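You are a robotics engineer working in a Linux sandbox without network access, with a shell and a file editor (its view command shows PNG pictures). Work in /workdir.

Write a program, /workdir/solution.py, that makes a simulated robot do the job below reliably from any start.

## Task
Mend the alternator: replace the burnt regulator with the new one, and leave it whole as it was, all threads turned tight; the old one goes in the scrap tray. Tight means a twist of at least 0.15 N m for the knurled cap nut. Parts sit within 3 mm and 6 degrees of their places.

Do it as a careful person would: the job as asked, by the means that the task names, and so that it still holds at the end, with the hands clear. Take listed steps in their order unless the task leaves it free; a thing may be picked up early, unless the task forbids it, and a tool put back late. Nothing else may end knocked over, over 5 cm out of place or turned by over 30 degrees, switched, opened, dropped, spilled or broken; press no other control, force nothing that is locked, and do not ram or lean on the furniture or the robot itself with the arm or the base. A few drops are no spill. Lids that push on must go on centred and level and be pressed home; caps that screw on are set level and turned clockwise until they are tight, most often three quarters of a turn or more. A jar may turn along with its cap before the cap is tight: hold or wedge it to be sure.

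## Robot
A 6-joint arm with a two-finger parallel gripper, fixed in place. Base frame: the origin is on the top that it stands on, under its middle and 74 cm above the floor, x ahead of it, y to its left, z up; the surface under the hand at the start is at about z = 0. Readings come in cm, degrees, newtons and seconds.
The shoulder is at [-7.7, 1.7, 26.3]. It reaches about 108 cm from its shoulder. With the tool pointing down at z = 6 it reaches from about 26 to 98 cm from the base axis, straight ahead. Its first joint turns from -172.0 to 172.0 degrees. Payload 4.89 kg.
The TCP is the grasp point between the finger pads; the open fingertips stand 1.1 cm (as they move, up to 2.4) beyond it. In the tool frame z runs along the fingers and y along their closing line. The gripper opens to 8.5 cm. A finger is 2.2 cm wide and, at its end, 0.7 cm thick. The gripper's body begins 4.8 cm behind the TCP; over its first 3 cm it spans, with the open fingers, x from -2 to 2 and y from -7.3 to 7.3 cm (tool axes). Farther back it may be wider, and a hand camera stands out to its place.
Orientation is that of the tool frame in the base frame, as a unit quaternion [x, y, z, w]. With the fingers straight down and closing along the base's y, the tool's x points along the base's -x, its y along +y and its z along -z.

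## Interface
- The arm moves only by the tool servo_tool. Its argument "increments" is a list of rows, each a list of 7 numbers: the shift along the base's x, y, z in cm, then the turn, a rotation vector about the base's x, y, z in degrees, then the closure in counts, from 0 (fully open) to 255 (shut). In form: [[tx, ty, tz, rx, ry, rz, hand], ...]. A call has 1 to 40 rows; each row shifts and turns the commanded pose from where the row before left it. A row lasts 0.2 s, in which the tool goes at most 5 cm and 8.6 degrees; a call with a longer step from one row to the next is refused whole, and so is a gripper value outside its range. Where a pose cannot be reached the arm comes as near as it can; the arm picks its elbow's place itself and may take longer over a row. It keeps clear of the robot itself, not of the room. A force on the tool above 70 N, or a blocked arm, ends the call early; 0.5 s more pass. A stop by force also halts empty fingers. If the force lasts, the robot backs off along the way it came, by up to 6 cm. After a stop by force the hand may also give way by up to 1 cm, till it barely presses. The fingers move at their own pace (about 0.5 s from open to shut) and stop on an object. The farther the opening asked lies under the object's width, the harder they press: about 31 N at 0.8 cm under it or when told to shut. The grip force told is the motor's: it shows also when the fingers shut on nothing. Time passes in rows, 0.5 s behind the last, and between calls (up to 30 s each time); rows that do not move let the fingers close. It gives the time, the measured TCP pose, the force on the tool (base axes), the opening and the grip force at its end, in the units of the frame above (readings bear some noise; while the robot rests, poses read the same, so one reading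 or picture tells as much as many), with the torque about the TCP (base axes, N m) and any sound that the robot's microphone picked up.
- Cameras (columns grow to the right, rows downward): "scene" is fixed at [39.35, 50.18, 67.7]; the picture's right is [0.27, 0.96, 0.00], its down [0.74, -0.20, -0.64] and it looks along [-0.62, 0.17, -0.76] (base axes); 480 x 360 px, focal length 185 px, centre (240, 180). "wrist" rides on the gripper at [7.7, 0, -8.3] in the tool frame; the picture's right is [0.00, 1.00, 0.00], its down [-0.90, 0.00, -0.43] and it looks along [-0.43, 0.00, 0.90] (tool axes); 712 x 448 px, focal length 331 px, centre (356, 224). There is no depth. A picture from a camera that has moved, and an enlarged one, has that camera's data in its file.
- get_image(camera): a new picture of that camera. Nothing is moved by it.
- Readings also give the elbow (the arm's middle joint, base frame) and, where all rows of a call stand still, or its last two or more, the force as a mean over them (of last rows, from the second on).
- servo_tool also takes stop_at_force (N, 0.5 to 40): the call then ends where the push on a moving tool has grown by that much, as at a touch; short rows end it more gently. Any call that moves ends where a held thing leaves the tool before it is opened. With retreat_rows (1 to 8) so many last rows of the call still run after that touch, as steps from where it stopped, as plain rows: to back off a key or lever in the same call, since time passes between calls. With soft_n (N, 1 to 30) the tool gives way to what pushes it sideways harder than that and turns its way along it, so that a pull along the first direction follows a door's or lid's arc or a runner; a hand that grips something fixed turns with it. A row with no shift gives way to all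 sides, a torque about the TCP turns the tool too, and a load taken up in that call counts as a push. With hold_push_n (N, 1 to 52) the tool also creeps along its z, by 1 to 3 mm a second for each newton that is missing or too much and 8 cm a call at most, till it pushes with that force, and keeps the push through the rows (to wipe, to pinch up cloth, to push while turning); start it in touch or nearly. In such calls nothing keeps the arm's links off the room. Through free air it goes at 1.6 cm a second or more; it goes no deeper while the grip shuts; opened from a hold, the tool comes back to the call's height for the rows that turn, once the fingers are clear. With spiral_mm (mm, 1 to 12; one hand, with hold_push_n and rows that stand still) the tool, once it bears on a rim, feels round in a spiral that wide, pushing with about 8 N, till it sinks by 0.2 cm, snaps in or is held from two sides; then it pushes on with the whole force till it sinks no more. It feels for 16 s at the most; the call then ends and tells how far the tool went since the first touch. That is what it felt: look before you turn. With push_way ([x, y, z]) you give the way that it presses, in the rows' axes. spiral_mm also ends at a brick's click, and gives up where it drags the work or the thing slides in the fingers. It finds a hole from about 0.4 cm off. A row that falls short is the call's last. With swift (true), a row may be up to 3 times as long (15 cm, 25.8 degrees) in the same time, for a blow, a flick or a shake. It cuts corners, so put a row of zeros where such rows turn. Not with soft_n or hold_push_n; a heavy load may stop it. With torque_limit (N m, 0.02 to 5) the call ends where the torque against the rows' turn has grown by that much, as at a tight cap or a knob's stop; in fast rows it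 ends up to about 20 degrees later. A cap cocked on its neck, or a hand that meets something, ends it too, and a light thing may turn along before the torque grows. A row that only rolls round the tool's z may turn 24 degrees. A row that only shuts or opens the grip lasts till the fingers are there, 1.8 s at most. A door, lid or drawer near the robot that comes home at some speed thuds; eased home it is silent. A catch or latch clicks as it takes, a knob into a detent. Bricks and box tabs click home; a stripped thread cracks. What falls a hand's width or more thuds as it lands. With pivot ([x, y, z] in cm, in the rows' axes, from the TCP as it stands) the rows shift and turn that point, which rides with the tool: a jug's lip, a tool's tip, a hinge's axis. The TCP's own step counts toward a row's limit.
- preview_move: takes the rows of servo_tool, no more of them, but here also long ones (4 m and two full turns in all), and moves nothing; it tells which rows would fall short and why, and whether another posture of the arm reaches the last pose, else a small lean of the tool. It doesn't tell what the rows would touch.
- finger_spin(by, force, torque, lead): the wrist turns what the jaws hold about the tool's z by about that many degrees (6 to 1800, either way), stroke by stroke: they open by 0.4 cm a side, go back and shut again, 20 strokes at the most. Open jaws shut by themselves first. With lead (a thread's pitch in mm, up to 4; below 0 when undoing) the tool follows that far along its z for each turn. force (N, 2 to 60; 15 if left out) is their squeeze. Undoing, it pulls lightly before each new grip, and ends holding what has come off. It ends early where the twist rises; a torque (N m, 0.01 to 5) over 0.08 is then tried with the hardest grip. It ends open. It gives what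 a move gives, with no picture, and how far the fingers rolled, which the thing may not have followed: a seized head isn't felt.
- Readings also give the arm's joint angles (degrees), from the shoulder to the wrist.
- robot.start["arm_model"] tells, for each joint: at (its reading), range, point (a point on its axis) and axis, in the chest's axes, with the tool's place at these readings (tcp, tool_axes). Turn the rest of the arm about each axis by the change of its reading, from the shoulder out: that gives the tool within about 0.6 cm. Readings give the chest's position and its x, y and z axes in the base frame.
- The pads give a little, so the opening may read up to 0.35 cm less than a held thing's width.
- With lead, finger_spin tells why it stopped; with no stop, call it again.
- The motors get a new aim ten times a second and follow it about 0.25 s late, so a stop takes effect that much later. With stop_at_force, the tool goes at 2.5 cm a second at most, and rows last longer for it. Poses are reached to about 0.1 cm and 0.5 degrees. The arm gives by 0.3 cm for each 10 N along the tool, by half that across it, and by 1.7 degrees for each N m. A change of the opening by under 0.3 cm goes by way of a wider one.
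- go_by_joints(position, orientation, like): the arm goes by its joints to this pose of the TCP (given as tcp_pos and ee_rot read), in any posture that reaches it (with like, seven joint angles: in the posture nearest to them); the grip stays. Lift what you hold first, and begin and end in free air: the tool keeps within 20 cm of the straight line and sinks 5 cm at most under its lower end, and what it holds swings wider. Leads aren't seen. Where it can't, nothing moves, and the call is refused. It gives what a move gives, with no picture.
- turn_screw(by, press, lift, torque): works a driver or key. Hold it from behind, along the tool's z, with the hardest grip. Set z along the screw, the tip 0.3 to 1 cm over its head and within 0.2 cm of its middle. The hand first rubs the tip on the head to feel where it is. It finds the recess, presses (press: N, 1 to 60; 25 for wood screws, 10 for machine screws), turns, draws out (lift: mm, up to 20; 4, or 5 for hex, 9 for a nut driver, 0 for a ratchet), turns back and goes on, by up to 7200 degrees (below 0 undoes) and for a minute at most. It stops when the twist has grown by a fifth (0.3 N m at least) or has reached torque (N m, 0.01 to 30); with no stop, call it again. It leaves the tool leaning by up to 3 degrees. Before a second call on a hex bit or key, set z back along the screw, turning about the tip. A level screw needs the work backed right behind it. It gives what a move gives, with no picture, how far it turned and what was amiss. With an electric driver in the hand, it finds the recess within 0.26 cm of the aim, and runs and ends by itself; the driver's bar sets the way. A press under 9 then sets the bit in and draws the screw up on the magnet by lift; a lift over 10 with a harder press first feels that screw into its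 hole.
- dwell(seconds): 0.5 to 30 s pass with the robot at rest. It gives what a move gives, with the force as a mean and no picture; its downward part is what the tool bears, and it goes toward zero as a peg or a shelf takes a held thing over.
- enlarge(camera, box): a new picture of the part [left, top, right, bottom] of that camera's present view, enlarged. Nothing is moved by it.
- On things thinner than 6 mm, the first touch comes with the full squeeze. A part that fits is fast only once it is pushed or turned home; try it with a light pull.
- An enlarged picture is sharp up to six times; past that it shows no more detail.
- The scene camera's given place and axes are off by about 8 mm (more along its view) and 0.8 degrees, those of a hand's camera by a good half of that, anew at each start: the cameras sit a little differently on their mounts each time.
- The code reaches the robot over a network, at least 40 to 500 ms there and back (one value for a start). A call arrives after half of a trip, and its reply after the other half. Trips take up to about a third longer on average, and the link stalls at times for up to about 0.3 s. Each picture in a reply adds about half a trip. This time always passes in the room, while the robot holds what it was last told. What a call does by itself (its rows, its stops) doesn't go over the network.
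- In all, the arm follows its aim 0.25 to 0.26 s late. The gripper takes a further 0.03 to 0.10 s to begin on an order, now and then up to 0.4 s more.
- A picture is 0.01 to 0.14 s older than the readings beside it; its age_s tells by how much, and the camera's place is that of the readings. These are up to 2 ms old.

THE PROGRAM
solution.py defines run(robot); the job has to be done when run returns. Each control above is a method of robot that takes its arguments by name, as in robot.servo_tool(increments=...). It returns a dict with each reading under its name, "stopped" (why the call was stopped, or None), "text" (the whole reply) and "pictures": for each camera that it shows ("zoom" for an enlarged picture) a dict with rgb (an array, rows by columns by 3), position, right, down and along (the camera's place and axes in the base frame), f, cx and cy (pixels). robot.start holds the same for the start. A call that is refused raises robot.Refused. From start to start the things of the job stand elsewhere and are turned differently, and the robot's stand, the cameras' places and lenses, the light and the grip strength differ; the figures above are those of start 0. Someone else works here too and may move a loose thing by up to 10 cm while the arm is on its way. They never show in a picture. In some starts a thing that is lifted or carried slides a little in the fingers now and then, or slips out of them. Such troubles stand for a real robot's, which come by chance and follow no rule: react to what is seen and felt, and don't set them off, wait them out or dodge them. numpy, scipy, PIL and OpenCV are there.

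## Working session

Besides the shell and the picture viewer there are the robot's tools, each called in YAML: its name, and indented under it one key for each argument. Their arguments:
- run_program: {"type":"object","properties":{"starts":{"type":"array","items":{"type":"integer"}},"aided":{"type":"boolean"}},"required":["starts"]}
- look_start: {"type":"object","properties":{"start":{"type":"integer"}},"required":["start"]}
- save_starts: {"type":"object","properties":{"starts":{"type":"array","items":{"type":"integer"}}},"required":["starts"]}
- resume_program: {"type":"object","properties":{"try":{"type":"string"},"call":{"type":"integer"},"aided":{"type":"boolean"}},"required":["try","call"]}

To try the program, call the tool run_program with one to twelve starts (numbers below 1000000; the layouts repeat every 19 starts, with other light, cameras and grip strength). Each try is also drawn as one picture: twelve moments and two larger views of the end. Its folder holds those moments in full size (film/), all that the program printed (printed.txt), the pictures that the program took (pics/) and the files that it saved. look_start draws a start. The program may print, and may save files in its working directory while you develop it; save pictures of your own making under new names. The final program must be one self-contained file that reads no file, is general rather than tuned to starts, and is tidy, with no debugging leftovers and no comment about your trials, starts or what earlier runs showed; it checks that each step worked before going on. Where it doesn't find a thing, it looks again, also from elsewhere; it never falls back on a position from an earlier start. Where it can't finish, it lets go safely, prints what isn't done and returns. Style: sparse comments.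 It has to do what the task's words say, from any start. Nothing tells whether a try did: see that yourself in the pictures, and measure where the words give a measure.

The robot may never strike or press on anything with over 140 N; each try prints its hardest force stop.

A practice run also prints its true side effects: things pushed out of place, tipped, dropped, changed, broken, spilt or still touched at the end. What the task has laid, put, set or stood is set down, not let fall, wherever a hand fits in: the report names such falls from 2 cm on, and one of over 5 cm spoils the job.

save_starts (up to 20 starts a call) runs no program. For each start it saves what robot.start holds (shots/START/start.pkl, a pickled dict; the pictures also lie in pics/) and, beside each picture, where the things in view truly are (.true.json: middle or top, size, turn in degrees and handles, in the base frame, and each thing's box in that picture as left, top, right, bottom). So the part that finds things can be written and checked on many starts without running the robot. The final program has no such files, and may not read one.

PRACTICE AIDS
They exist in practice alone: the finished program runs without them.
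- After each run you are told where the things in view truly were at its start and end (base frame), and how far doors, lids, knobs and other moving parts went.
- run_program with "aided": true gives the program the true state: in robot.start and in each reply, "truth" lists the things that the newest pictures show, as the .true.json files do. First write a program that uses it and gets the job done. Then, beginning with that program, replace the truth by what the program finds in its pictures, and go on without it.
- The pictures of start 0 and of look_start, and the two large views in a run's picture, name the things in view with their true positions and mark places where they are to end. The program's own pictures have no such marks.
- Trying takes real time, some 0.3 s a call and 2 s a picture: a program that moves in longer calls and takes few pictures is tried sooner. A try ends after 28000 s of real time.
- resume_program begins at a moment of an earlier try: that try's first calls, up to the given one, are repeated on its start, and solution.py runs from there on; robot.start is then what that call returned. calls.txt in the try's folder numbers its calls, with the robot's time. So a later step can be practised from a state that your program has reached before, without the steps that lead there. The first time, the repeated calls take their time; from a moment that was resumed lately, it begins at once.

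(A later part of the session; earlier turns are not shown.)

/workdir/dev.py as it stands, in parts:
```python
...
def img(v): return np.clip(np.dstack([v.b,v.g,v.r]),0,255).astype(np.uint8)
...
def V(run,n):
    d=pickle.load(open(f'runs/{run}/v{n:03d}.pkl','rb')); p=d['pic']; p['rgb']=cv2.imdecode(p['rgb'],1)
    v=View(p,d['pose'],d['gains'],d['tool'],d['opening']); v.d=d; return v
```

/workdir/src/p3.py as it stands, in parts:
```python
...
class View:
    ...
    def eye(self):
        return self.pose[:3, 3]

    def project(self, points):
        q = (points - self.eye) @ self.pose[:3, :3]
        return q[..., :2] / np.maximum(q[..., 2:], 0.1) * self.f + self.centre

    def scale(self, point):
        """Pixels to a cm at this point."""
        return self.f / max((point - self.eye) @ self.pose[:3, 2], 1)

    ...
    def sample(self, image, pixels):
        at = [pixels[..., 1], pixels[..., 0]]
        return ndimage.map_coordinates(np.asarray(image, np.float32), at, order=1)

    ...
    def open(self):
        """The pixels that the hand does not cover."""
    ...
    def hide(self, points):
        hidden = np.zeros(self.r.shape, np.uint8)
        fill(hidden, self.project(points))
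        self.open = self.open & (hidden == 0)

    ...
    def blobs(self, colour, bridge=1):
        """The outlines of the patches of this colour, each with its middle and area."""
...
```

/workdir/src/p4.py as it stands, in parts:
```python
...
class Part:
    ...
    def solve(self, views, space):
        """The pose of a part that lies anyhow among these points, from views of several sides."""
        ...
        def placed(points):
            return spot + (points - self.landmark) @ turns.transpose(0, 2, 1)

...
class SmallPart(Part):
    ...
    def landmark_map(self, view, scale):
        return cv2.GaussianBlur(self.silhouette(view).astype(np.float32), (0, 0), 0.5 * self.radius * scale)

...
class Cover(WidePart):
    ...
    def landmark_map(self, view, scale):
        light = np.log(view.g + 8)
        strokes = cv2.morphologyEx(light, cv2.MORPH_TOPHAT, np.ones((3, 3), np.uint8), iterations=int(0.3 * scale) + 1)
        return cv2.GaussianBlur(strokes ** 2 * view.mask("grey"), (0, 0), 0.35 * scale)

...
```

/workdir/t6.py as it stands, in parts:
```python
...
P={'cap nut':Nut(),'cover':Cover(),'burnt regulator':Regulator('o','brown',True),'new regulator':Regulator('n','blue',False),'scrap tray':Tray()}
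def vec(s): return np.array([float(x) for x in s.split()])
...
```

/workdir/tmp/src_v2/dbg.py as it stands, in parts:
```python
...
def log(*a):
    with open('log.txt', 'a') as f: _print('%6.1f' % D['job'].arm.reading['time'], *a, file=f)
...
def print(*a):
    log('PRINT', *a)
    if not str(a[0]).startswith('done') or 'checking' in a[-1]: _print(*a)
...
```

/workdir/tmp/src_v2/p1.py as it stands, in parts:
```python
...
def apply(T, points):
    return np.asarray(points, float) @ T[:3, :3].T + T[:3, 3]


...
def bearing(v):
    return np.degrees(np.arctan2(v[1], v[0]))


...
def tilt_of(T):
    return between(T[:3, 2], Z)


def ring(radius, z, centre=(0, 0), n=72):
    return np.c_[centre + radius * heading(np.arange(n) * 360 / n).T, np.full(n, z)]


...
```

```bash
cd /workdir && cat src/p6.py
```

```text
# ---------------------------------------------------------------- the job

HIGH = 32.0
HOVER = 4.0
SPARE = 1.6
ALL_ROUND = np.arange(0, 360, 30)
PITCH = 1.0
SNUG, TIGHT = 0.16, (0.23, 0.2, 0.175)


class Job:
    def __init__(self, robot):
        self.arm = Arm(robot)
        self.eyes = Eyes(robot, self.arm)
        self.nuts = [Nut(), Nut()]
        self.cover, self.tray = Cover(), Tray()
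        self.old = Regulator("burnt regulator", "brown", scorched=True)
        self.new = Regulator("new regulator", "blue", scorched=False)
        self.parts = self.nuts + [self.cover, self.tray, self.old, self.new]
        self.site = self.bench = None
        self.held = self.hold = self.grasp = None
        self.disturbed = set()
        self.blocked = []

    # ---- getting about

    def balls(self, T):
        balls = self.arm.balls(T, self.arm.opening)
        if self.held:
            balls = np.r_[balls, np.pad(apply(T @ self.hold, self.held.skin), ((0, 0), (0, 1)))]
        return balls

    def clear_height(self, T, margin=2.0):
        return min(T[2, 3] + self.bench.lift(self.balls(T), self.held, margin), HIGH + 4) if self.bench else HIGH

    def travel(self, T):
        """Up, across above everything on the way, and down to T, by feel where room is short."""
        arm = self.arm
        steps = 2 + int(max(gap(arm.aim, T) / 2, abs(arm.roll(T) - arm.roll(arm.aim)) / 10, tilt_of(inv(T) @ arm.aim) / 8))
        path = arm.arc(arm.aim, T, np.linspace(0, 1, steps))
        height = max(map(self.clear_height, path))
        path = [raised(P, height - P[2, 3]) for P in path]
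        above = raised(T, self.clear_height(T, margin=0.5) - T[2, 3])
        freely, by_feel = {"step": 1.6 if self.held else 3}, {"step": 0.45, "stop_at_force": 6}
        for leg, how in ((path[:1], freely), (path[1:], freely), ([above], freely), ([T], by_feel)):
            if not np.allclose(leg[-1], arm.aim, atol=0.03) and not arm.follow(leg, **how):
                self.blocked.append(T)
                raise NoWay("the arm was stopped on its way")

    def easiest(self, options, poses, part, opening, extra=lambda option: 0):
        """The option whose poses of the tool are in reach and leave the hand the most room."""
        arm = self.arm

        def cost(option):
            rolls = np.array([arm.roll(T) for T in [arm.aim] + poses(option)])
            crowding = sum(self.bench.crowding(arm.balls(T, opening), part) for T in poses(option))
            return crowding + abs(np.diff(rolls)).sum() / 300 + ((rolls[1:] / ROLL_LIMIT) ** 6).sum() + extra(option)

        for option in sorted((o for o in options if all(map(arm.in_range, poses(o)))), key=cost)[:30]:
            if arm.reaches(*poses(option)):
                return option
        raise NoWay(f"the arm has no way to where the {part.name} is or goes")

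    # ---- looking

    def survey(self):
        """Finds the alternator, first in the scene camera's pictures, else by going round with the hand's."""
        arm, eyes = self.arm, self.eyes
        spots = [site[:2, 3] for view in (eyes.scene(), eyes.look()) for site in nut_pairs(view, 2)[:3]]
        spots += [arm.foot + 45 * heading(bearing(arm.aim[:2, 3] - arm.foot) + a) for a in (0, 35, -35, 70, -70)]
        for spot in spots:
            above = arm.rolled(pointing_down(*spot, HIGH, 0), 0)
            if not arm.reaches(above):
                continue
            self.travel(above)
            for site in nut_pairs(eyes.look(balance=True), 1.2)[:2]:
                try:
                    return self.study(site)
                except Trouble as trouble:
                    print(trouble)
                    self.bench = None
        raise Trouble("the alternator was not found")

    def study(self, site):
        """Views the alternator from all sides: for its pose, the camera's mount and the room about it."""
        arm, eyes = self.arm, self.eyes
        views = []

        def look_down(T, height, roll):
            self.travel(arm.rolled(pointing_down(*T[:2, 3], height, 0), roll))
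            views.append(eyes.look())

        for roll in (-135, -45, 45, 135):
            look_down(site, HIGH, roll)
        site = eyes.calibrate(views, site, self.nuts[0].outlines, NUT_SEATS)
        self.bench = Bench(site, views, self.parts)
        for roll, seat in zip((170, 90, 0, -90), NUT_SEATS * 2):
            look_down(site @ seat, 20, roll)
        site = eyes.calibrate(views, site, self.nuts[0].outlines, NUT_SEATS)
        self.site = max(site, site @ turn(180 * Z), key=lambda T: sum(self.cover.agreement(v, T @ COVER_SEAT) for v in views))
        self.bench = Bench(self.site, views, self.parts)
        for part, seat in zip(self.nuts + [self.cover, self.old], NUT_SEATS + [COVER_SEAT, REGULATOR_SEAT]):
            part.pose = self.site @ seat
        for part in (self.new, self.tray):
            any(self.sight(part, view) for view in views[:4])

    def off_axis(self, point):
        return norm((point - self.site[:3, 3])[:2])

    def top(self):
        return COVER_TOP if self.is_at(self.cover, COVER_SEAT, play=1) else BODY_TOP

    def floor(self, view, pixel):
        """The height of what a small thing at this pixel would lie on."""
        if self.off_axis(view.at_height(pixel, self.top() + 1)) < BODY_RADIUS:
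            return self.top()
        point = view.at_height(pixel, 1.5)
        if self.in_tray(point):
            return TRAY_FLOOR
        return PLATE_TOP if abs(apply(inv(self.site), point)[:2]).max() < PLATE_HALF else 0

    def in_tray(self, points):
        return self.tray.pose is not None and (abs(apply(inv(self.tray.pose), points)) < [5.9, 4.9, 5]).all()

    def is_at(self, part, seat, play=0.25):
        off = inv(self.site @ seat) @ part.pose
        return norm(off[:3, 3]) < play and (tilt_of(off) if part.round else norm(rotvec_of(off))) < 4

    def stud_under(self, part):
        """The seat of the stud that this part is on, if it is a nut on one."""
        for seat in NUT_SEATS:
            off = inv(self.site @ seat) @ part.pose
            if part.round and norm(off[:2, 3]) < 0.6 and abs(off[2, 3]) < 1.2 and tilt_of(off) < 10:
                return seat
        return None

    def unclaimed(self, part, points):
        """Which of these points are clear of the other parts that might be taken for this one."""
        others = [other.centre for other in self.nuts + [self.old] if other is not part and isinstance(part, SmallPart)]
        return cdist(np.atleast_2d(points), np.reshape(others, (-1, 3))).min(1, initial=99) > 1.7

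    def note(self, part, T, views):
        """Takes T for the part's pose. For a nut on a stud only the height is open."""
        if T is None:
            return False
        part.pose = T
        if self.stud_under(part) is not None:
            seat = self.site @ self.stud_under(part)
            on_thread = part.confirm(views, [seat, raised(seat, THREAD_START - COVER_TOP)], ON_THREAD)
            part.pose = T if on_thread is None else on_thread
        return True

    def sight(self, part, view):
        """Notes where this view shows the part, lying as it did or upright. Tells whether it does."""
        T = None if part.pose is None else part.confirm([view], [part.pose])
        if T is None or gap(T, part.pose) > 0.3:
            found = [U for U in part.sightings(view, self.floor) if self.unclaimed(part, apply(U, part.middle))]
            T = min(found, key=lambda U: gap(U, self.site if part.pose is None else part.pose), default=T)
        return self.note(part, T, [view])

    def face(self, part, point, height, yaws=ALL_ROUND, slant=17, earlier=()):
        """Brings the camera to where nothing hides this point, away from where the earlier views were taken."""
        def hindrance(T):
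            eye = (T @ self.eyes.mount)[:3, 3]
            sight = np.linspace([*point, min(part.radius, 2)], [*eye, 0], 10)[2:]
            sameness = sum(max(1 - between(eye - point, view.eye - point) / 45, 0) ** 2 for view in earlier)
            return self.bench.crowding(sight, part, margin=2) + 20 * sameness + T[2, 3] / 5

        poses = [self.eyes.aim_at(point, yaw, z, slant) for yaw in yaws for z in np.arange(height, HIGH + 1, 9)]
        poses = [raised(T, self.clear_height(T) - T[2, 3]) for T in poses]
        self.travel(self.easiest(poses, lambda T: [T], part, self.arm.opening, hindrance))

    def look_at(self, points):
        view = self.eyes.look(points)
        if points[:, 2].mean() < BODY_BOTTOM:
            view.hide(apply(self.site, np.r_[ring(BODY_RADIUS, BODY_BOTTOM), ring(BODY_RADIUS, self.top())]))
        return view

    def look_for(self, part):
        """Looks from where the hand is: closely at the part's last place, then all round."""
        return (part.pose is not None and self.sight(part, self.look_at(part.surroundings(part.pose)))
                or self.sight(part, self.eyes.look()))

    def examine(self, part, point):
        """Views a place from three sides, to see whether the part lies there and how."""
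        views = []
        self.arm.grip(FULL_OPENING)
        with suppress(NoWay):
            while len(views) < 3:
                self.face(part, point, point[2] + 6 + 1.3 * part.radius, slant=30, earlier=views)
                views.append(self.look_at(point + ring(part.radius + 3, 0)))
        space = point + np.mgrid[-6:6:0.2, -6:6:0.2, -3:6:0.2].reshape(3, -1).T
        return len(views) > 1 and self.note(part, part.solve(views, space[self.unclaimed(part, space)]), views)

    def lookouts(self, part):
        """Where to look, from what height and at which yaws: at the part's last place, then over the whole bench."""
        far = [(point, HIGH, bearing(point - self.site[:3, 3]) + np.array([180, 150, 210, 120, 240]))
               for point in apply(self.site, np.r_[ring(18, 0, n=6), ring(36, 0, n=8)])]
        if part.pose is None:
            return far
        last, yaw = part.centre, bearing(-self.arm.aim[:3, 0])
        close = (last, last[2] + 5 + 1.6 * part.radius, yaw + ALL_ROUND)
        near = [(last, HIGH - 4, yaw + turned + np.array([0, -30, 30])) for turned in (120, 240, 0)]
        return [close] + near + sorted(far, key=lambda lookout: norm(lookout[0] - last))

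    def locate(self, part):
        examined = []
        for point, height, yaws in self.lookouts(part):
            try:
                self.face(part, point, height, yaws)
            except NoWay:
                continue
            if self.look_for(part):
                if part in self.disturbed:
                    self.examine(part, apply(part.pose, part.landmark))
                return
            for trace in [] if part.pose is None else part.traces(self.eyes.look(), self.floor):
                fresh = all(norm(trace - other) > 3 for other in examined)
                if fresh and norm((trace - part.centre)[:2]) < 30 and self.unclaimed(part, trace):
                    examined.append(trace)
                    if self.examine(part, trace):
                        return
        raise Trouble(f"the {part.name} is nowhere to be seen")

    # ---- handling

    def choose_grasp(self, part, seat):
        """A grasp that also suits the part's seat or, where the part lies awkwardly, a makeshift one."""
        def poses(grasp):
            fitted = seat is not None and not grasp.flaw
            return [part.pose @ grasp.tool] + ([self.site @ seat @ grasp.tool] if fitted else [])

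        def free(grasp):
            T, opening = part.pose @ grasp.tool, grasp.width + SPARE
            return stays_above(T, grasp.width) and not self.bench.blocks(self.arm.balls(T, opening), part)

        def untried(grasp):
            T = backed(part.pose @ grasp.tool, HOVER)
            return all(gap(T, other) > 1.5 or norm(rotvec_of(inv(other) @ T)) > 25 for other in self.blocked)

        def best(grasps):
            return self.easiest([grasp for grasp in grasps if free(grasp) and untried(grasp)], poses, part,
                                grasps[0].width + SPARE, lambda grasp: grasp.flaw)

        try:
            return best(part.grasps)
        except NoWay:
            return best(part.pinches())

    def reach_for(self, part, seat=None):
        """Brings the open fingers round the part."""
        arm = self.arm
        for _ in range(5):
            self.grasp = grasp = self.choose_grasp(part, seat)
            planned = part.pose
            arm.grip(grasp.width + SPARE)
            self.travel(backed(planned @ grasp.tool, HOVER))
            if not self.look_for(part):
                self.locate(part)
            elif gap(planned, part.pose) < 0.6 and norm(rotvec_of(inv(planned) @ part.pose)) < 10:
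                T = part.pose @ grasp.tool
                arm.settle(backed(T, 2.6))
                if arm.feel(T, 6, step=0.35) and gap(arm.pose, T) > 0.25:
                    self.blocked.append(backed(T, HOVER))
                    raise Trouble(f"the fingers met something on their way to the {part.name}")
                return
        raise Trouble(f"the {part.name} does not stay where it was seen")

    def pick(self, part, seat=None):
        arm = self.arm
        self.reach_for(part, seat)
        hold = inv(arm.pose) @ part.pose
        if self.stud_under(part) is None:
            arm.grip(0)
        else:
            self.unscrew()
        if abs(arm.opening - self.grasp.width) > 0.45:
            raise Trouble(f"the fingers did not get hold of the {part.name}")
        self.held, self.hold = part, shift(0, -(hold @ self.grasp.tool)[1, 3], 0) @ hold
        self.check_hold(slid=False)
        if arm.feel(backed(arm.aim, 5 if part is self.cover else 3.5), 25, step=0.45):
            arm.feel(part.pose @ inv(self.hold), 8)
            self.release(part.pose)
            raise Trouble(f"the {part.name} does not come free")
        self.blocked.clear()

    def check_hold(self, slid=True):
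        """Sees how the part sits in the fingers."""
        part, tool = self.held, self.arm.pose
        view = self.eyes.look(part.surroundings(tool @ self.hold))
        pivot = tool @ shift(0, 0, 1.6)
        twist = 8 * (part is self.cover) + 0.3 * (not part.round)
        fits = [fit_edges([view], part.outlines, tool @ self.hold, np.array(slack), pivot)
                for slack in [(0.2, 0.05, 0.005, 0.05, 0.1, twist), (0.3, 0.05, 0.2, 0.3, 5, twist)][:1 + slid]]
        T, support = fits[0]
        if gap(T, tool @ self.hold) > 0.06 or support < fits[-1][1] - 0.05:
            T, support = fits[-1]
        if support < 0.45:
            raise Trouble(f"the {part.name} does not sit in the fingers as it should")
        self.hold = inv(tool) @ T

    def carry(self, goals, height):
        """Takes the held part to this height over the easiest of the goals, and gives that goal."""
        goal = self.easiest(goals, lambda T: [T @ inv(self.hold)], self.held, self.grasp.width + SPARE)
        self.travel(raised(goal, height) @ inv(self.hold))
        self.check_hold()
        return goal

    def lower(self, goal, force, step=0.12):
        """Lets the held part down till it bears. Tells how far above the goal that is."""
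        T = goal @ inv(self.hold)
        self.arm.feel(raised(T, -0.45), force, step)
        return (self.arm.pose - T)[2, 3]

    def release(self, T):
        self.disturbed.discard(self.held)
        self.held.pose, self.held = T, None
        self.arm.grip(self.grasp.width + SPARE)
        self.arm.move(backed(self.arm.aim, 3), 1.5)

    def set_down(self, goals):
        part, goal = self.held, self.carry(goals, 3.5)
        self.arm.move(raised(goal, 3.5) @ inv(self.hold))
        if self.arm.feel(raised(goal, 0.7) @ inv(self.hold), 5, step=0.4) or self.lower(goal, 4) > 0.5:
            self.bench.mark(self.arm.pose @ self.hold, part.radius)
            raise Trouble(f"the {part.name} met something before it was down")
        self.release(goal)

    def park(self):
        """Sets the held part on the bare bench, as nearly upright as the grasp allows."""
        part = self.held
        rest = part.resting(self.arm.pose @ self.hold, self.grasp.up)
        here = apply(rest, part.middle) * [1, 1, 0]
        spots = [s for s in self.bench.free_spots(part, here) if norm(s[:2] - self.arm.foot) > 35 + part.radius / 2]
        yaws = range(50, 200, 20) if self.grasp.flaw else ALL_ROUND
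        for spot in spots[:40:4]:
            with suppress(NoWay):
                return self.set_down([flat(*spot, yaw) @ shift(*-here) @ rest for yaw in yaws])
        raise Trouble(f"there is no free place for the {part.name}")

    def scrap(self):
        self.locate(self.tray)
        self.set_down([self.tray.pose @ flat(x, y, TRAY_FLOOR, yaw)
                       for x, y, yaw in product((0, -1, 1), (0, -1, 1), range(0, 360, 45))])

    def insert(self, seat, height):
        """Sets the held part onto its pins or studs, feeling round if it stands on top of them."""
        arm, part = self.arm, self.held
        goal = self.carry([self.site @ seat @ turn(yaw * Z) for yaw in (ALL_ROUND if part.round else [0])], height)
        for x, y, _ in np.r_[np.zeros((2, 3)), ring(0.09, 0, n=6), ring(0.18, 0, n=10)]:
            tried = shift(x, y, 0) @ goal
            arm.settle(raised(tried, height) @ inv(self.hold))
            for force in (5, 12):
                left = self.lower(tried, force, step=0.15)
                if left < (0.17 if part.round else 0.3):
                    return self.release(goal)
            height = left + 0.5
            arm.move(raised(arm.aim, 0.6))
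            self.check_hold()
        raise Trouble(f"the {part.name} does not go onto its seat")

    def unscrew(self):
        arm = self.arm
        for _ in range(8):
            why = arm.spin(by=-1800, lead=-PITCH, force=30)
            if "come off" in why:
                return
            if "nothing" in why:
                break
            if why:
                arm.grip(self.grasp.width + 1)
                arm.move(arm.rolled(arm.aim, 20))
                arm.grip(0)
                arm.move(arm.rolled(arm.aim, -20))
        raise Trouble("a cap nut did not come off")

    def screw_on(self, nut, seat):
        """Runs the nut down its stud, then nips it with the most twist that the fingers can give."""
        arm = self.arm
        self.reach_for(nut)
        if self.stud_under(nut) is not seat:
            raise Trouble("a cap nut has left its stud")
        nut.pose = self.site @ seat
        home = nut.pose @ self.grasp.tool
        for _ in range(8):
            if arm.spin(by=1800, lead=PITCH, force=35, torque=SNUG) or arm.pose[2, 3] < home[2, 3] - 0.1:
                arm.grip(self.grasp.width + 1)
                arm.settle(arm.rolled(home, arm.roll(arm.aim)))
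                if any("rose to the torque" in arm.spin(by=60, force=60, torque=twist) for twist in TIGHT):
                    return self.disturbed.discard(nut)
        raise Trouble("a cap nut did not turn tight")

    def back_off(self):
        """Frees the hand after a step that went wrong."""
        arm = self.arm
        if self.held and arm.opening > 0.5:
            with suppress(Trouble):
                return self.park()
        if self.held:
            with suppress(Dropped):
                if arm.opening > 0.5:
                    arm.feel(raised(arm.aim, -arm.aim[2, 3]), 4, step=0.3)
            T = arm.pose @ self.hold
            height = BODY_TOP if self.off_axis(T[:3, 3]) < BODY_RADIUS + 1 else 0
            self.held.pose, self.held = flat(*T[:2, 3], height, bearing(T[:3, 0])), None
        arm.grip(min(arm.opening + 1, FULL_OPENING))
        arm.move(backed(arm.aim, 3), 1.5)

    # ---- the steps

    def persist(self, part, done, act):
        """Acts till the part is seen as it should be. One that fell or was knocked is set down anew."""
        for _ in range(12):
            self.locate(part)
            if part not in self.disturbed and done():
                return
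            try:
                act()
            except Trouble as trouble:
                print(f"{trouble}; looking again")
                self.disturbed.add(part)
                self.back_off()
        raise Trouble(f"the {part.name} could not be brought to its place")

    def bring(self, part, deliver, seat=None):
        self.pick(part, seat)
        if self.grasp.flaw:
            self.park()
        else:
            deliver()

    def take_off(self, part):
        self.persist(part, lambda: part.centre[2] < 4 and tilt_of(part.pose) < 5, lambda: self.bring(part, self.park))

    def scrap_old(self):
        def done():
            if self.old.centre[2] > 4:
                return False
            self.locate(self.tray)
            return self.in_tray(apply(self.old.pose, self.old.hull))

        self.persist(self.old, done, lambda: self.bring(self.old, self.scrap))

    def fit(self, part, seat, height):
        self.persist(part, lambda: self.is_at(part, seat), lambda: self.bring(part, lambda: self.insert(seat, height), seat))

    def fasten(self, nut, seat):
        def act():
            nonlocal tight
            if self.stud_under(nut) is seat:
                self.screw_on(nut, seat)
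                tight = True
            else:
                self.bring(nut, lambda: self.insert(raised(seat, THREAD_START - COVER_TOP), 1.5))
                tight = False

        tight = False
        self.persist(nut, lambda: tight and self.is_at(nut, seat), act)

    def stand_clear(self):
        self.arm.move(raised(self.arm.aim, max(HIGH - self.arm.aim[2, 3], 0)))

    def find_things(self):
        self.survey()
        for part in (self.new, self.tray):
            if part.pose is None:
                self.locate(part)
            self.bench.clear(part.pose, part.radius + 2)

    def steps(self):
        return [("finding the things", self.find_things),
                ("taking off the cap nuts", lambda: [self.take_off(nut) for nut in self.nuts]),
                ("taking off the cover", lambda: self.take_off(self.cover)),
                ("putting the burnt regulator in the scrap tray", self.scrap_old),
                ("fitting the new regulator", lambda: self.fit(self.new, REGULATOR_SEAT, 3)),
                ("fitting the cover", lambda: self.fit(self.cover, COVER_SEAT, 5)),
                ("tightening the cap nuts", lambda: [self.fasten(*pair) for pair in zip(self.nuts, NUT_SEATS)]),
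                ("checking the scrap tray", self.scrap_old)]


def run(robot):
    job = Job(robot)
    steps = job.steps()
    try:
        while steps:
            steps[0][1]()
            print("done:", steps.pop(0)[0])
    except (Trouble, robot.Refused) as trouble:
        print(f"stopped: {trouble}\nnot done: {', '.join(name for name, _ in steps)}")
        job.back_off()
    job.stand_clear()
```

```bash
cd /workdir && cat src/dbg.py src/x3.py dev.py t9.py t6.py lg.sh; ls runs | tail -30; nproc
```

```text
# ---- DEV ONLY
import pickle, time, traceback
np.set_printoptions(suppress=True, precision=2, linewidth=200)
D = dict(n=0, job=None, truth=None)
def _p(T):
    return None if T is None else '%s r%s' % (T[:3, 3].round(2), rotvec_of(T).round(1))
def _loc(T):
    j = D['job']
    return _p(inv(j.site) @ T if j.site is not None and T is not None else T)
def log(*a):
    with open('log.txt', 'a') as f: _print('%6.1f' % D['job'].arm.reading['time'], *a, file=f)
_print = print
def print(*a):
    log('PRINT', *a)
    if not str(a[0]).startswith('done') or 'checking' in a[-1]: _print(*a)
def _true(part):
    key = {'cover': 'cover', 'cap nut': 'nut', 'scrap tray': 'scrap tray'}.get(part.name, 'regulator')
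    j = D['job']
    ts = [t for t in D['truth'] or [] if key in t['name'] and 'centre' in t]
    if part.pose is not None: ts = sorted(ts, key=lambda t: norm(t['centre'] - (part.centre if j.held is not part else j.arm.pose[:3, 3])))[:1]
    return ['T%s y%s t%s' % (apply(inv(j.site), t['centre']).round(2), round(wrap(t['yaw'] - bearing(j.site[:, 0]))), t.get('tilt')) for t in ts]
def _wrap(cls, name, after=None, before=None):
    f = getattr(cls, name)
    def g(self, *a, **k):
        if before: before(self, *a, **k)
        r = f(self, *a, **k)
        if after: after(self, r, *a, **k)
        return r
    setattr(cls, name, g)
class _Robot:
    def __init__(s, r): s.r = r; s.start = r.start; s.Refused = r.Refused
    def __getattr__(s, n):
        def f(**k):
            out = getattr(s.r, n)(**k)
            if n in ('get_image', 'enlarge'):
                D['truth'] = out.get('truth'); D['pic'] = list(out['pictures'].values())[0]
            elif n == 'preview_move':
                if out.get('would fall short'): log('   preview:', out['would fall short'][:110])
            else:
                st = out.get('stopped')
                if n == 'finger_spin' or out.get('heard') or (st and "row's line" not in st) or 'out of reach' in out['text'] or 'spiral_mm' in k:
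                    known = ('time', 'ee_rot', 'joint angles', 'elbow', 'chest', 'joints allow')
                    log('   >', n, {a: b for a, b in k.items() if a != 'increments'}, ' | '.join(l for l in out['text'].split('\n') if not l.startswith(known)))
            return out
        return f
def _save(e, view, *a, **k):
    D['n'] += 1; j = D['job']; p = dict(D['pic'])
    p['rgb'] = cv2.imencode('.jpg', p['rgb'], [cv2.IMWRITE_JPEG_QUALITY, 97, cv2.IMWRITE_JPEG_SAMPLING_FACTOR, 0x111111])[1]
    pickle.dump(dict(pic=p, pose=view.pose, gains=e.gains['wrist'], tool=view.tool, opening=view.opening, truth=D['truth'], site=j.site,
                     poses=[q.pose for q in j.parts], held=j.parts.index(j.held) if j.held else None, hold=j.hold, time=j.arm.reading['time']), open('v%03d.pkl' % D['n'], 'wb'))
_fit = fit_edges
def fit_edges(*a, **k):
    r = _fit(*a, **k); D.setdefault('sup', []).append(round(float(r[1]), 2)); return r
def _sup():
    return D.pop('sup', [])[:8]
_wrap(Eyes, 'look', _save)
_wrap(Job, '__init__', lambda j, r, *a: D.update(job=j))
_wrap(Eyes, 'calibrate', lambda e, r, *a: log('site', _p(r), 'mount', e.mount[:3, 3]))
_wrap(Job, 'sight', lambda j, r, part, *a, **k: log('v%d sight' % D['n'], part.name, r, _loc(part.pose), _sup(), *_true(part)))
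_wrap(Job, 'check_hold', lambda j, r, *a, **k: log('v%d hold' % D['n'], j.held.name, _p(j.hold @ j.grasp.tool), 'w', j.arm.opening, _sup(), 'at', _loc(j.arm.pose @ j.hold), *_true(j.held)))
_wrap(Job, 'lower', lambda j, r, goal, *a, **k: log('lower left %.2f' % r, 'off', _p(inv(goal) @ j.arm.pose @ j.hold), 'F', j.arm.reading['wrist_force'], 'touch', bool(j.arm.reading['stopped'])))
_wrap(Job, 'find_things', lambda j, r: pickle.dump((j.site, j.bench.columns(None)), open('bench.pkl', 'wb')))
_wrap(Job, 'examine', lambda j, r, part, point: log('v%d examine' % D['n'], part.name, apply(inv(j.site), point).round(1), r, _loc(part.pose), 'c', apply(inv(j.site), part.centre).round(2), _sup(), *_true(part)))
_wrap(Job, 'choose_grasp', lambda j, g, part, seat: g.flaw and log('pinch', 'flaw %.1f' % g.flaw, 'up', g.up, 'lean %.0f' % between((part.pose @ g.tool)[:3, 2], -Z)))
_run = run
def run(robot):
    t = time.process_time()
    try:
        _run(_Robot(robot))
    finally:
        log('END cpu %.0f' % (time.process_time() - t))

class _Dropper:
    def __init__(s, r):
        s.r = r; s.start = r.start; s.Refused = r.Refused
        s.rng = np.random.default_rng(int(r.start['pictures']['scene']['rgb'].sum())); s.left = None; s.count = {}
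    def __getattr__(s, n): return getattr(s.r, n)
    def servo_tool(s, increments, **k):
        j = D['job']
        if j is None or not j.held or s.left is None or j.arm.opening_asked: return s.r.servo_tool(increments=increments, **k)
        for i, row in enumerate(increments):
            s.left -= norm(row[:3])
            if s.left < 0:
                s.left = None; c = 255 * (1 - (j.arm.opening + 1.0) / 8.5)
                out = s.r.servo_tool(increments=increments[:i] + [r[:6] + [c] for r in increments[i:i + 2]])
                s.r.dwell(seconds=1.0); log('INJECTED DROP', j.held.name, 'tool at', apply(inv(j.site), out['tcp_pos']).round(1))
                s.r.servo_tool(increments=[[0, 0, 2.5, 0, 0, 0, c]])
                out = s.r.servo_tool(increments=[[0] * 6 + [255]]); out['stopped'] = 'the held thing left the tool'
                return out
        return s.r.servo_tool(increments=increments, **k)
_run2 = run
def run(robot):
    d = _Dropper(robot)
    def arm_drop(j, r, part, *a):
        key = (id(part), j.is_at(j.new, REGULATOR_SEAT)); d.left = None
        if d.count.get(key, 0) < (2 if part is j.new else 1) and not j.grasp.flaw and (part is not j.cover or COVER_DROPS):
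            d.count[key] = d.count.get(key, 0) + 1; d.left = d.rng.uniform(0, 17) + (0 if part.centre[2] > 8 else 14)
    _wrap(Job, 'pick', arm_drop)
    _run2(d)
COVER_DROPS = False
import glob,pickle,types,time
from ld import *
from mont import mont
for _f in sorted(glob.glob('/workdir/src/p?.py')): exec(compile(open(_f).read(),_f,'exec'))
def tool_of(p):
    T=shift(*p['pose']['tcp_pos']); T[:3,:3]=Rotation.from_quat(p['pose']['ee_rot']).as_matrix(); return T
def eyes_of(s):
    rb=types.SimpleNamespace(start=pickle.load(open(f'shots/{s}/start.pkl','rb')))
    return Eyes(rb,Arm(rb))
def view_of(e,p):
    T=tool_of(p); v=View(p,T@e.mount,e.gains['wrist'],T,p['pose']['gripper_width']); v.p=p; return v
NUTO=[Outline(np.r_[ring(1.06,0),ring(1.06,1.47),ring(0.95,1.6)],'red')]
def truth(p,name):
    return [t for t in p['truth'] if t['name']==name]
def calibrated(s):
    e=eyes_of(s); P=[ld(f'010_start{s}',n) for n in range(1,16)]
    e.gains['wrist']=white_balance(P[0])
    t=truth(P[0],'alternator cover')[0]
    V=[view_of(e,p) for p in P]
    site=e.calibrate(V[:10],flat(*t['centre'][:2],0,t['yaw']),NUTO,[shift(u,0,14.1) for u in (-4.2,4.2)])
    return e,site,[view_of(e,p) for p in P]
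def img(v): return np.clip(np.dstack([v.b,v.g,v.r]),0,255).astype(np.uint8)
def rect(v,T,half,res,gain=1):
    a=np.arange(-half,half+1e-6,res); xx,yy=np.meshgrid(a,-a)
    px=v.project(apply(T,np.dstack([xx,yy,0*xx]))).astype(np.float32)
    o=np.clip(cv2.remap(img(v),px[...,0],px[...,1],cv2.INTER_CUBIC)*float(gain),0,255).astype(np.uint8)
    return o
def grid(o,half,res,step=0.5):
    for a in np.arange(-int(half/step),int(half/step)+1)*step:
        for b in np.arange(-int(half/step),int(half/step)+1)*step:
            cv2.circle(o,(int(round((a+half)/res)),int(round((b+half)/res))),2 if a%1==0 and b%1==0 else 1,(0,255,255) if a or b else (0,0,255),-1)
    return o
def draw(v,outlines,T,im=None,col=(0,255,255),k=1):
    im=cv2.resize(img(v),None,fx=k,fy=k,interpolation=cv2.INTER_CUBIC) if im is None else im
    for o in outlines:
        if o.shows(v,T):
            h=cv2.convexHull(np.round(((v.project(apply(T,o.points))+.5)*k-.5)*16).astype(np.int32)); cv2.polylines(im,[h],True,col,1,cv2.LINE_AA,4)
    return im
def crop(v,im,pts,k=1,m=25,size=400):
    px=(v.project(pts)+.5)*k; c=(px.min(0)+px.max(0))/2; h=np.ptp(px,axis=0).max()/2+m
    s=size/2/h
    return cv2.warpAffine(im,np.array([[s,0,size/2-s*c[0]],[0,s,size/2-s*c[1]]]),(size,size),flags=cv2.INTER_LINEAR)
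def V(run,n):
    d=pickle.load(open(f'runs/{run}/v{n:03d}.pkl','rb')); p=d['pic']; p['rgb']=cv2.imdecode(p['rgb'],1)
    v=View(p,d['pose'],d['gains'],d['tool'],d['opening']); v.d=d; return v
from t6 import *
def space(point): return point + np.mgrid[-6:6:0.2, -6:6:0.2, -3:6:0.2].reshape(3, -1).T
for run in ('018_start14','018_start15','018_start16'):
  seen=set()
  for l in open(f'runs/{run}/log.txt'):
    m=re.match(r'\s*\S+ v(\d+) examine (.*regulator) \[(.*?)\] (True|False).*T(\[.*)',l)
    if m and m[3] not in seen and len(seen)<5:
        seen.add(m[3]); n=int(m[1]); vs=[V(run,k) for k in (n-2,n-1,n)]; s=vs[0].d['site']; p=P[m[2]]; p.pose=np.eye(4); pt=apply(s,vec(m[3]))
        if pt[2]<5:
            for v in vs: v.hide(apply(s,np.r_[ring(5.6,5),ring(5.6,11)]))
        t=time.time(); T=p.solve(vs,space(pt))
        print(run,n,m[2],m[4],None if T is None else (apply(inv(s)@T,p.middle).round(2),round(tilt_of(T)),round(bearing((inv(s)@T)[:,0]))),m[5],round(time.time()-t,1))
# traces of upside-down nut
p=P['cap nut']; c=np.array([6.0,40.8,1.4])
for col in ('red','reddish'):
  out=[]
  for n in range(148,195):
    v=V('018_start15',n)
    if v.f<400 and v.in_sight(c[None])>0.9 and any(norm(t['centre']-c)<0.5 for t in v.d['truth'] if 'centre' in t):
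        p.colour=col; tr=list(p.patches(v,lambda v,q:0.6))
        out.append(([round(float(s),1) for q,s in tr if norm(q-c)<2],sum(0.4<s<4 and norm(q-c)<30 for q,s in tr)))
  print(col,[(a,int(b)) for a,b in out])
from dev import *
import re,collections
P={'cap nut':Nut(),'cover':Cover(),'burnt regulator':Regulator('o','brown',True),'new regulator':Regulator('n','blue',False),'scrap tray':Tray()}
def vec(s): return np.array([float(x) for x in s.split()])
def sights(run):
    for l in open(f'runs/{run}/log.txt' if glob.glob(f'runs/{run}/log.txt') else f'runs/{run}/printed.txt'):
        m=re.match(r'\s*\S+ v(\d+) sight (.*) True \[(.*?)\] r\[(.*?)\]',l)
        if m and int(m[1])>10: yield int(m[1]),m[2],shift(*vec(m[3]))@turn(vec(m[4]))
if __name__=='__main__':
    import sys
    R=collections.defaultdict(list)
    for run in [r[5:] for pat in sys.argv[1:] for r in sorted(glob.glob('runs/'+pat))]:
        for n,name,T in sights(run):
            v=V(run,n); p=P[name]; T,s=fit_edges([v],p.outlines,v.d['site']@T,RESTING)
            R[name].append((round(float(s),2),round(float(p.agreement(v,T)),2),run,n))
    for k,r in R.items():
        a=np.array([x[:2] for x in r]); print(k,len(r),np.percentile(a,[0,5,50],axis=0).T.ravel(),sorted(r)[:2],sorted(r,key=lambda x:x[1])[:3])
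        if k=='cover': print(sorted(x[1] for x in r)[:40])
#!/bin/bash
# usage: lg.sh run [pattern]
grep -hE "${2:-.}" runs/$1/log.txt | sed -e 's/| wrist_force[^|]*//; s/| ft_torque[^|]*//; s/| mean force[^|]*//; s/| grip_force[^|]*//; s/the commanded pose is now the measured one//; s/  */ /g' | cut -c1-${3:-250}
009_start3
010_start0
010_start12
010_start18
010_start4
010_start5
010_start6
011_start3
012_start3
012_start4
012_start6
013_start0
013_start1
013_start12
013_start7
014_start2
014_start8
015_start2
015_start8
015_start9
016_start10
016_start11
016_start13
017_start10
017_start11
017_start13
018_start14
018_start15
018_start16
018_start17
2
```

```bash
cd /workdir && time python3 t9.py 2>&1 | cut -c1-330
```

```text
018_start14 132 burnt regulator False None [ 0.02 -2.6  12.1 ] y0 t0 4.8
018_start14 145 new regulator False None [ 21.03 -10.78   1.1 ] y-123 t0 4.8
018_start14 153 new regulator True (array([ 14.38, -14.47,   0.9 ]), 90, -29) [ 14.43 -14.48   1.2 ] y-29 t90 4.8
018_start14 160 new regulator True (array([ 17.29, -10.02,   0.9 ]), 90, -29) [17.32 -9.98  1.2 ] y-29 t90 4.3
018_start14 174 new regulator True (array([17.31, -9.99,  0.9 ]), 90, -28) [17.32 -9.98  1.2 ] y-28 t90 4.9
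018_start15 88 burnt regulator False None [ 0.01 -2.6  12.1 ] y1 t0 5.0
018_start15 102 new regulator True None [ 14.31 -11.71   1.1 ] y-110 t0 4.3
018_start15 113 new regulator True None [  2.31 -17.5    1.1 ] y101 t180 4.8
018_start15 120 new regulator True (array([  9.99, -17.32,   0.9 ]), 90, 101) [ 10.01 -17.31   1.2 ] y101 t90 4.4
018_start15 127 new regulator True (array([  9.97, -17.28,   1.1 ]), 0, -49) [ 10.21 -17.11   1.1 ] y-49 t0 4.8
018_start16 98 burnt regulator False None [11.82 -5.51  1.1 ] y-50 t0 4.9
018_start16 107 burnt regulator False None [11.82 -5.51  1.1 ] y-50 t0 5.8
018_start16 113 burnt regulator False None [11.82 -5.51  1.1 ] y-50 t0 5.3
018_start16 122 burnt regulator False None [11.82 -5.51  1.1 ] y-50 t0 4.2
018_start16 128 burnt regulator False None [11.82 -5.51  1.1 ] y-50 t0 6.0
red [([], 0), ([0.0], 0), ([], 1), ([], 1), ([], 1), ([], 1), ([], 1), ([], 1), ([0.1], 1), ([], 1), ([0.1], 0), ([0.1], 0), ([], 1), ([], 1), ([], 1), ([], 1), ([0.2], 0), ([0.3], 0), ([0.3], 0), ([0.3], 0), ([0.4], 2), ([0.4], 1), ([], 1), ([], 1), ([0.2], 0), ([0.2], 0), ([], 1), ([], 1)]
reddish [([0.9, 0.1], 1), ([0.9, 0.1], 1), ([0.8, 0.0], 2), ([0.7, 0.0], 2), ([1.0, 0.0], 2), ([1.0, 0.0], 2), ([1.1], 2), ([1.1], 2), ([1.2], 2), ([1.2], 2), ([0.9], 1), ([1.0], 1), ([], 1), ([], 1), ([], 1), ([], 1), ([1.1], 1), ([1.2], 1), ([1.1], 1), ([1.1], 1), ([0.9], 2), ([0.9], 2), ([], 1), ([], 1), ([0.5], 1), ([0.5], 1
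real	1m14.796s
user	1m14.202s
sys	0m0.486s
```

```bash
cd /workdir && cat > t10.py <<'E'
from t6 import *
cases=[('018_start14',132),('018_start14',145),('018_start15',88),('018_start15',102),('018_start15',113),('018_start16',98)]
ims=[]
for run,n in cases:
    for k in (n-2,n-1,n):
        ims.append(cv2.resize(img(V(run,k)),(445,280)))
cv2.imwrite('tmp/a.png',np.vstack([np.hstack(ims[i:i+3]) for i in range(0,18,3)]))
E
python3 t10.py
```

```text
(no output)
```

View /workdir/tmp/a.png

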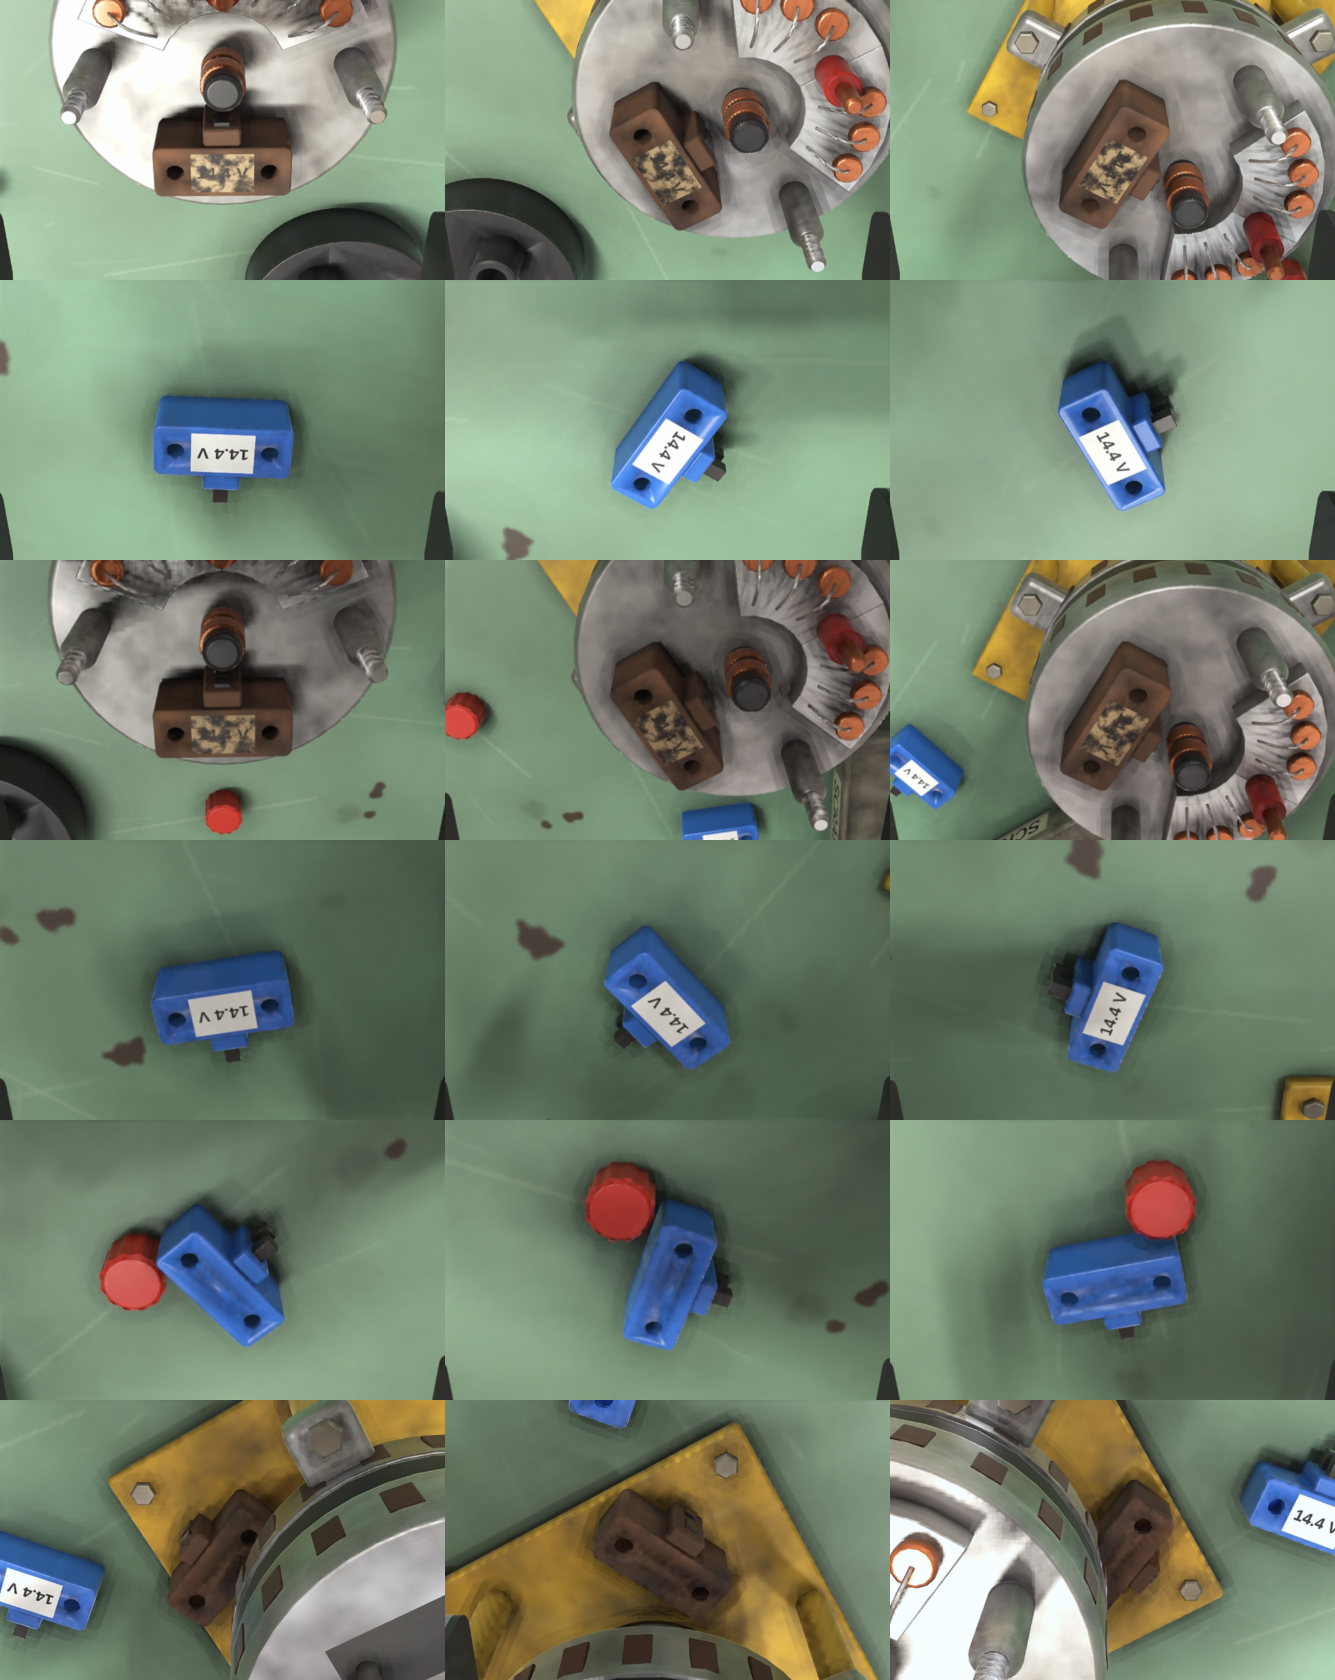

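```bash
cd /workdir && cat > t10.py <<'E'
from t6 import *
def space(point): return point + np.mgrid[-6:6:0.2, -6:6:0.2, -3:6:0.2].reshape(3, -1).T
def likeness(self, view, placed):
    pixels = view.project(placed(self.skin))
    middle = pixels.mean((0, 1))
    hulls=[(-cv2.pointPolygonTest(h, middle.tolist(), True), h) for h,_,_ in view.blobs(self.colour, bridge=3)]
    hull = min(hulls,key=lambda x:x[0])[1]
    ways = ring(1, 0, n=16)[:, :2].T
    return -np.sqrt(abs((pixels @ ways).max(1) - (hull @ ways).max(0))).mean(1)
for run in ('018_start14','018_start15','018_start16'):
  seen=set()
  for l in open(f'runs/{run}/log.txt'):
    m=re.match(r'\s*\S+ v(\d+) examine (.*regulator) \[(.*?)\] (True|False).*T(\[.*)',l)
    if m and m[3] not in seen and len(seen)<(5 if run[-1]!='6' else 1):
        seen.add(m[3]); n=int(m[1]); vs=[V(run,k) for k in (n-2,n-1,n)]; s=vs[0].d['site']; p=P[m[2]]; p.pose=np.eye(4); pt=apply(s,vec(m[3]))
        if pt[2]<5:
            for v in vs: v.hide(apply(s,np.r_[ring(5.6,5),ring(5.6,11)]))
        sp=space(pt)
        votes = sum(v.sample(p.landmark_map(v, v.scale(sp.mean(0))), v.project(sp)) for v in vs)
        print('spot',apply(inv(s),sp[votes.argmax()]).round(2), len(p.skin), len(p.hull))
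        SmallPart.likeness=likeness
        t=time.time(); T=p.solve(vs,sp)
        print(run,n,m[2],m[4],None if T is None else (apply(inv(s)@T,p.middle).round(2),round(tilt_of(T)),round(bearing((inv(s)@T)[:,0]))),m[5],round(time.time()-t,1))
E
python3 t10.py
```

```text
spot [-0.2 -2.3 12.5] 57 104
018_start14 132 burnt regulator False None [ 0.02 -2.6  12.1 ] y0 t0 4.3
spot [ 21.  -10.6   1.1] 57 104
018_start14 145 new regulator False (array([ 20.78, -10.55,   1.1 ]), 0, -123) [ 21.03 -10.78   1.1 ] y-123 t0 3.6
spot [ 14.3 -14.5   1.1] 57 104
018_start14 153 new regulator True (array([ 14.38, -14.47,   0.9 ]), 90, -29) [ 14.43 -14.48   1.2 ] y-29 t90 3.6
spot [ 17.3 -10.    0.9] 57 104
018_start14 160 new regulator True (array([ 17.29, -10.02,   0.9 ]), 90, -29) [17.32 -9.98  1.2 ] y-29 t90 3.7
spot [ 17.2 -10.    0.9] 57 104
018_start14 174 new regulator True (array([17.31, -9.99,  0.9 ]), 90, -28) [17.32 -9.98  1.2 ] y-28 t90 3.8
spot [ 0.  -2.5 12.3] 57 104
018_start15 88 burnt regulator False (array([ 0.01, -2.93, 12.07]), 0, 0) [ 0.01 -2.6  12.1 ] y1 t0 4.3
spot [ 14.3 -11.6   1.1] 57 104
018_start15 102 new regulator True (array([ 14.06, -11.59,   1.1 ]), 0, -110) [ 14.31 -11.71   1.1 ] y-110 t0 3.6
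spot [  2.3 -17.5   1.1] 57 104
018_start15 113 new regulator True (array([  2.08, -17.62,   1.1 ]), 180, 101) [  2.31 -17.5    1.1 ] y101 t180 3.8
spot [ 10.  -17.3   1.1] 57 104
018_start15 120 new regulator True (array([  9.99, -17.32,   0.9 ]), 90, 101) [ 10.01 -17.31   1.2 ] y101 t90 3.2
spot [ 10.  -17.1   1.3] 57 104
018_start15 127 new regulator True (array([  9.97, -17.28,   1.1 ]), 0, -49) [ 10.21 -17.11   1.1 ] y-49 t0 3.2
spot [ 5.5 -3.4  1.7] 57 104
018_start16 98 burnt regulator False (array([ 5.09, -3.3 ,  1.66]), 180, 24) [11.82 -5.51  1.1 ] y-50 t0 3.1
```

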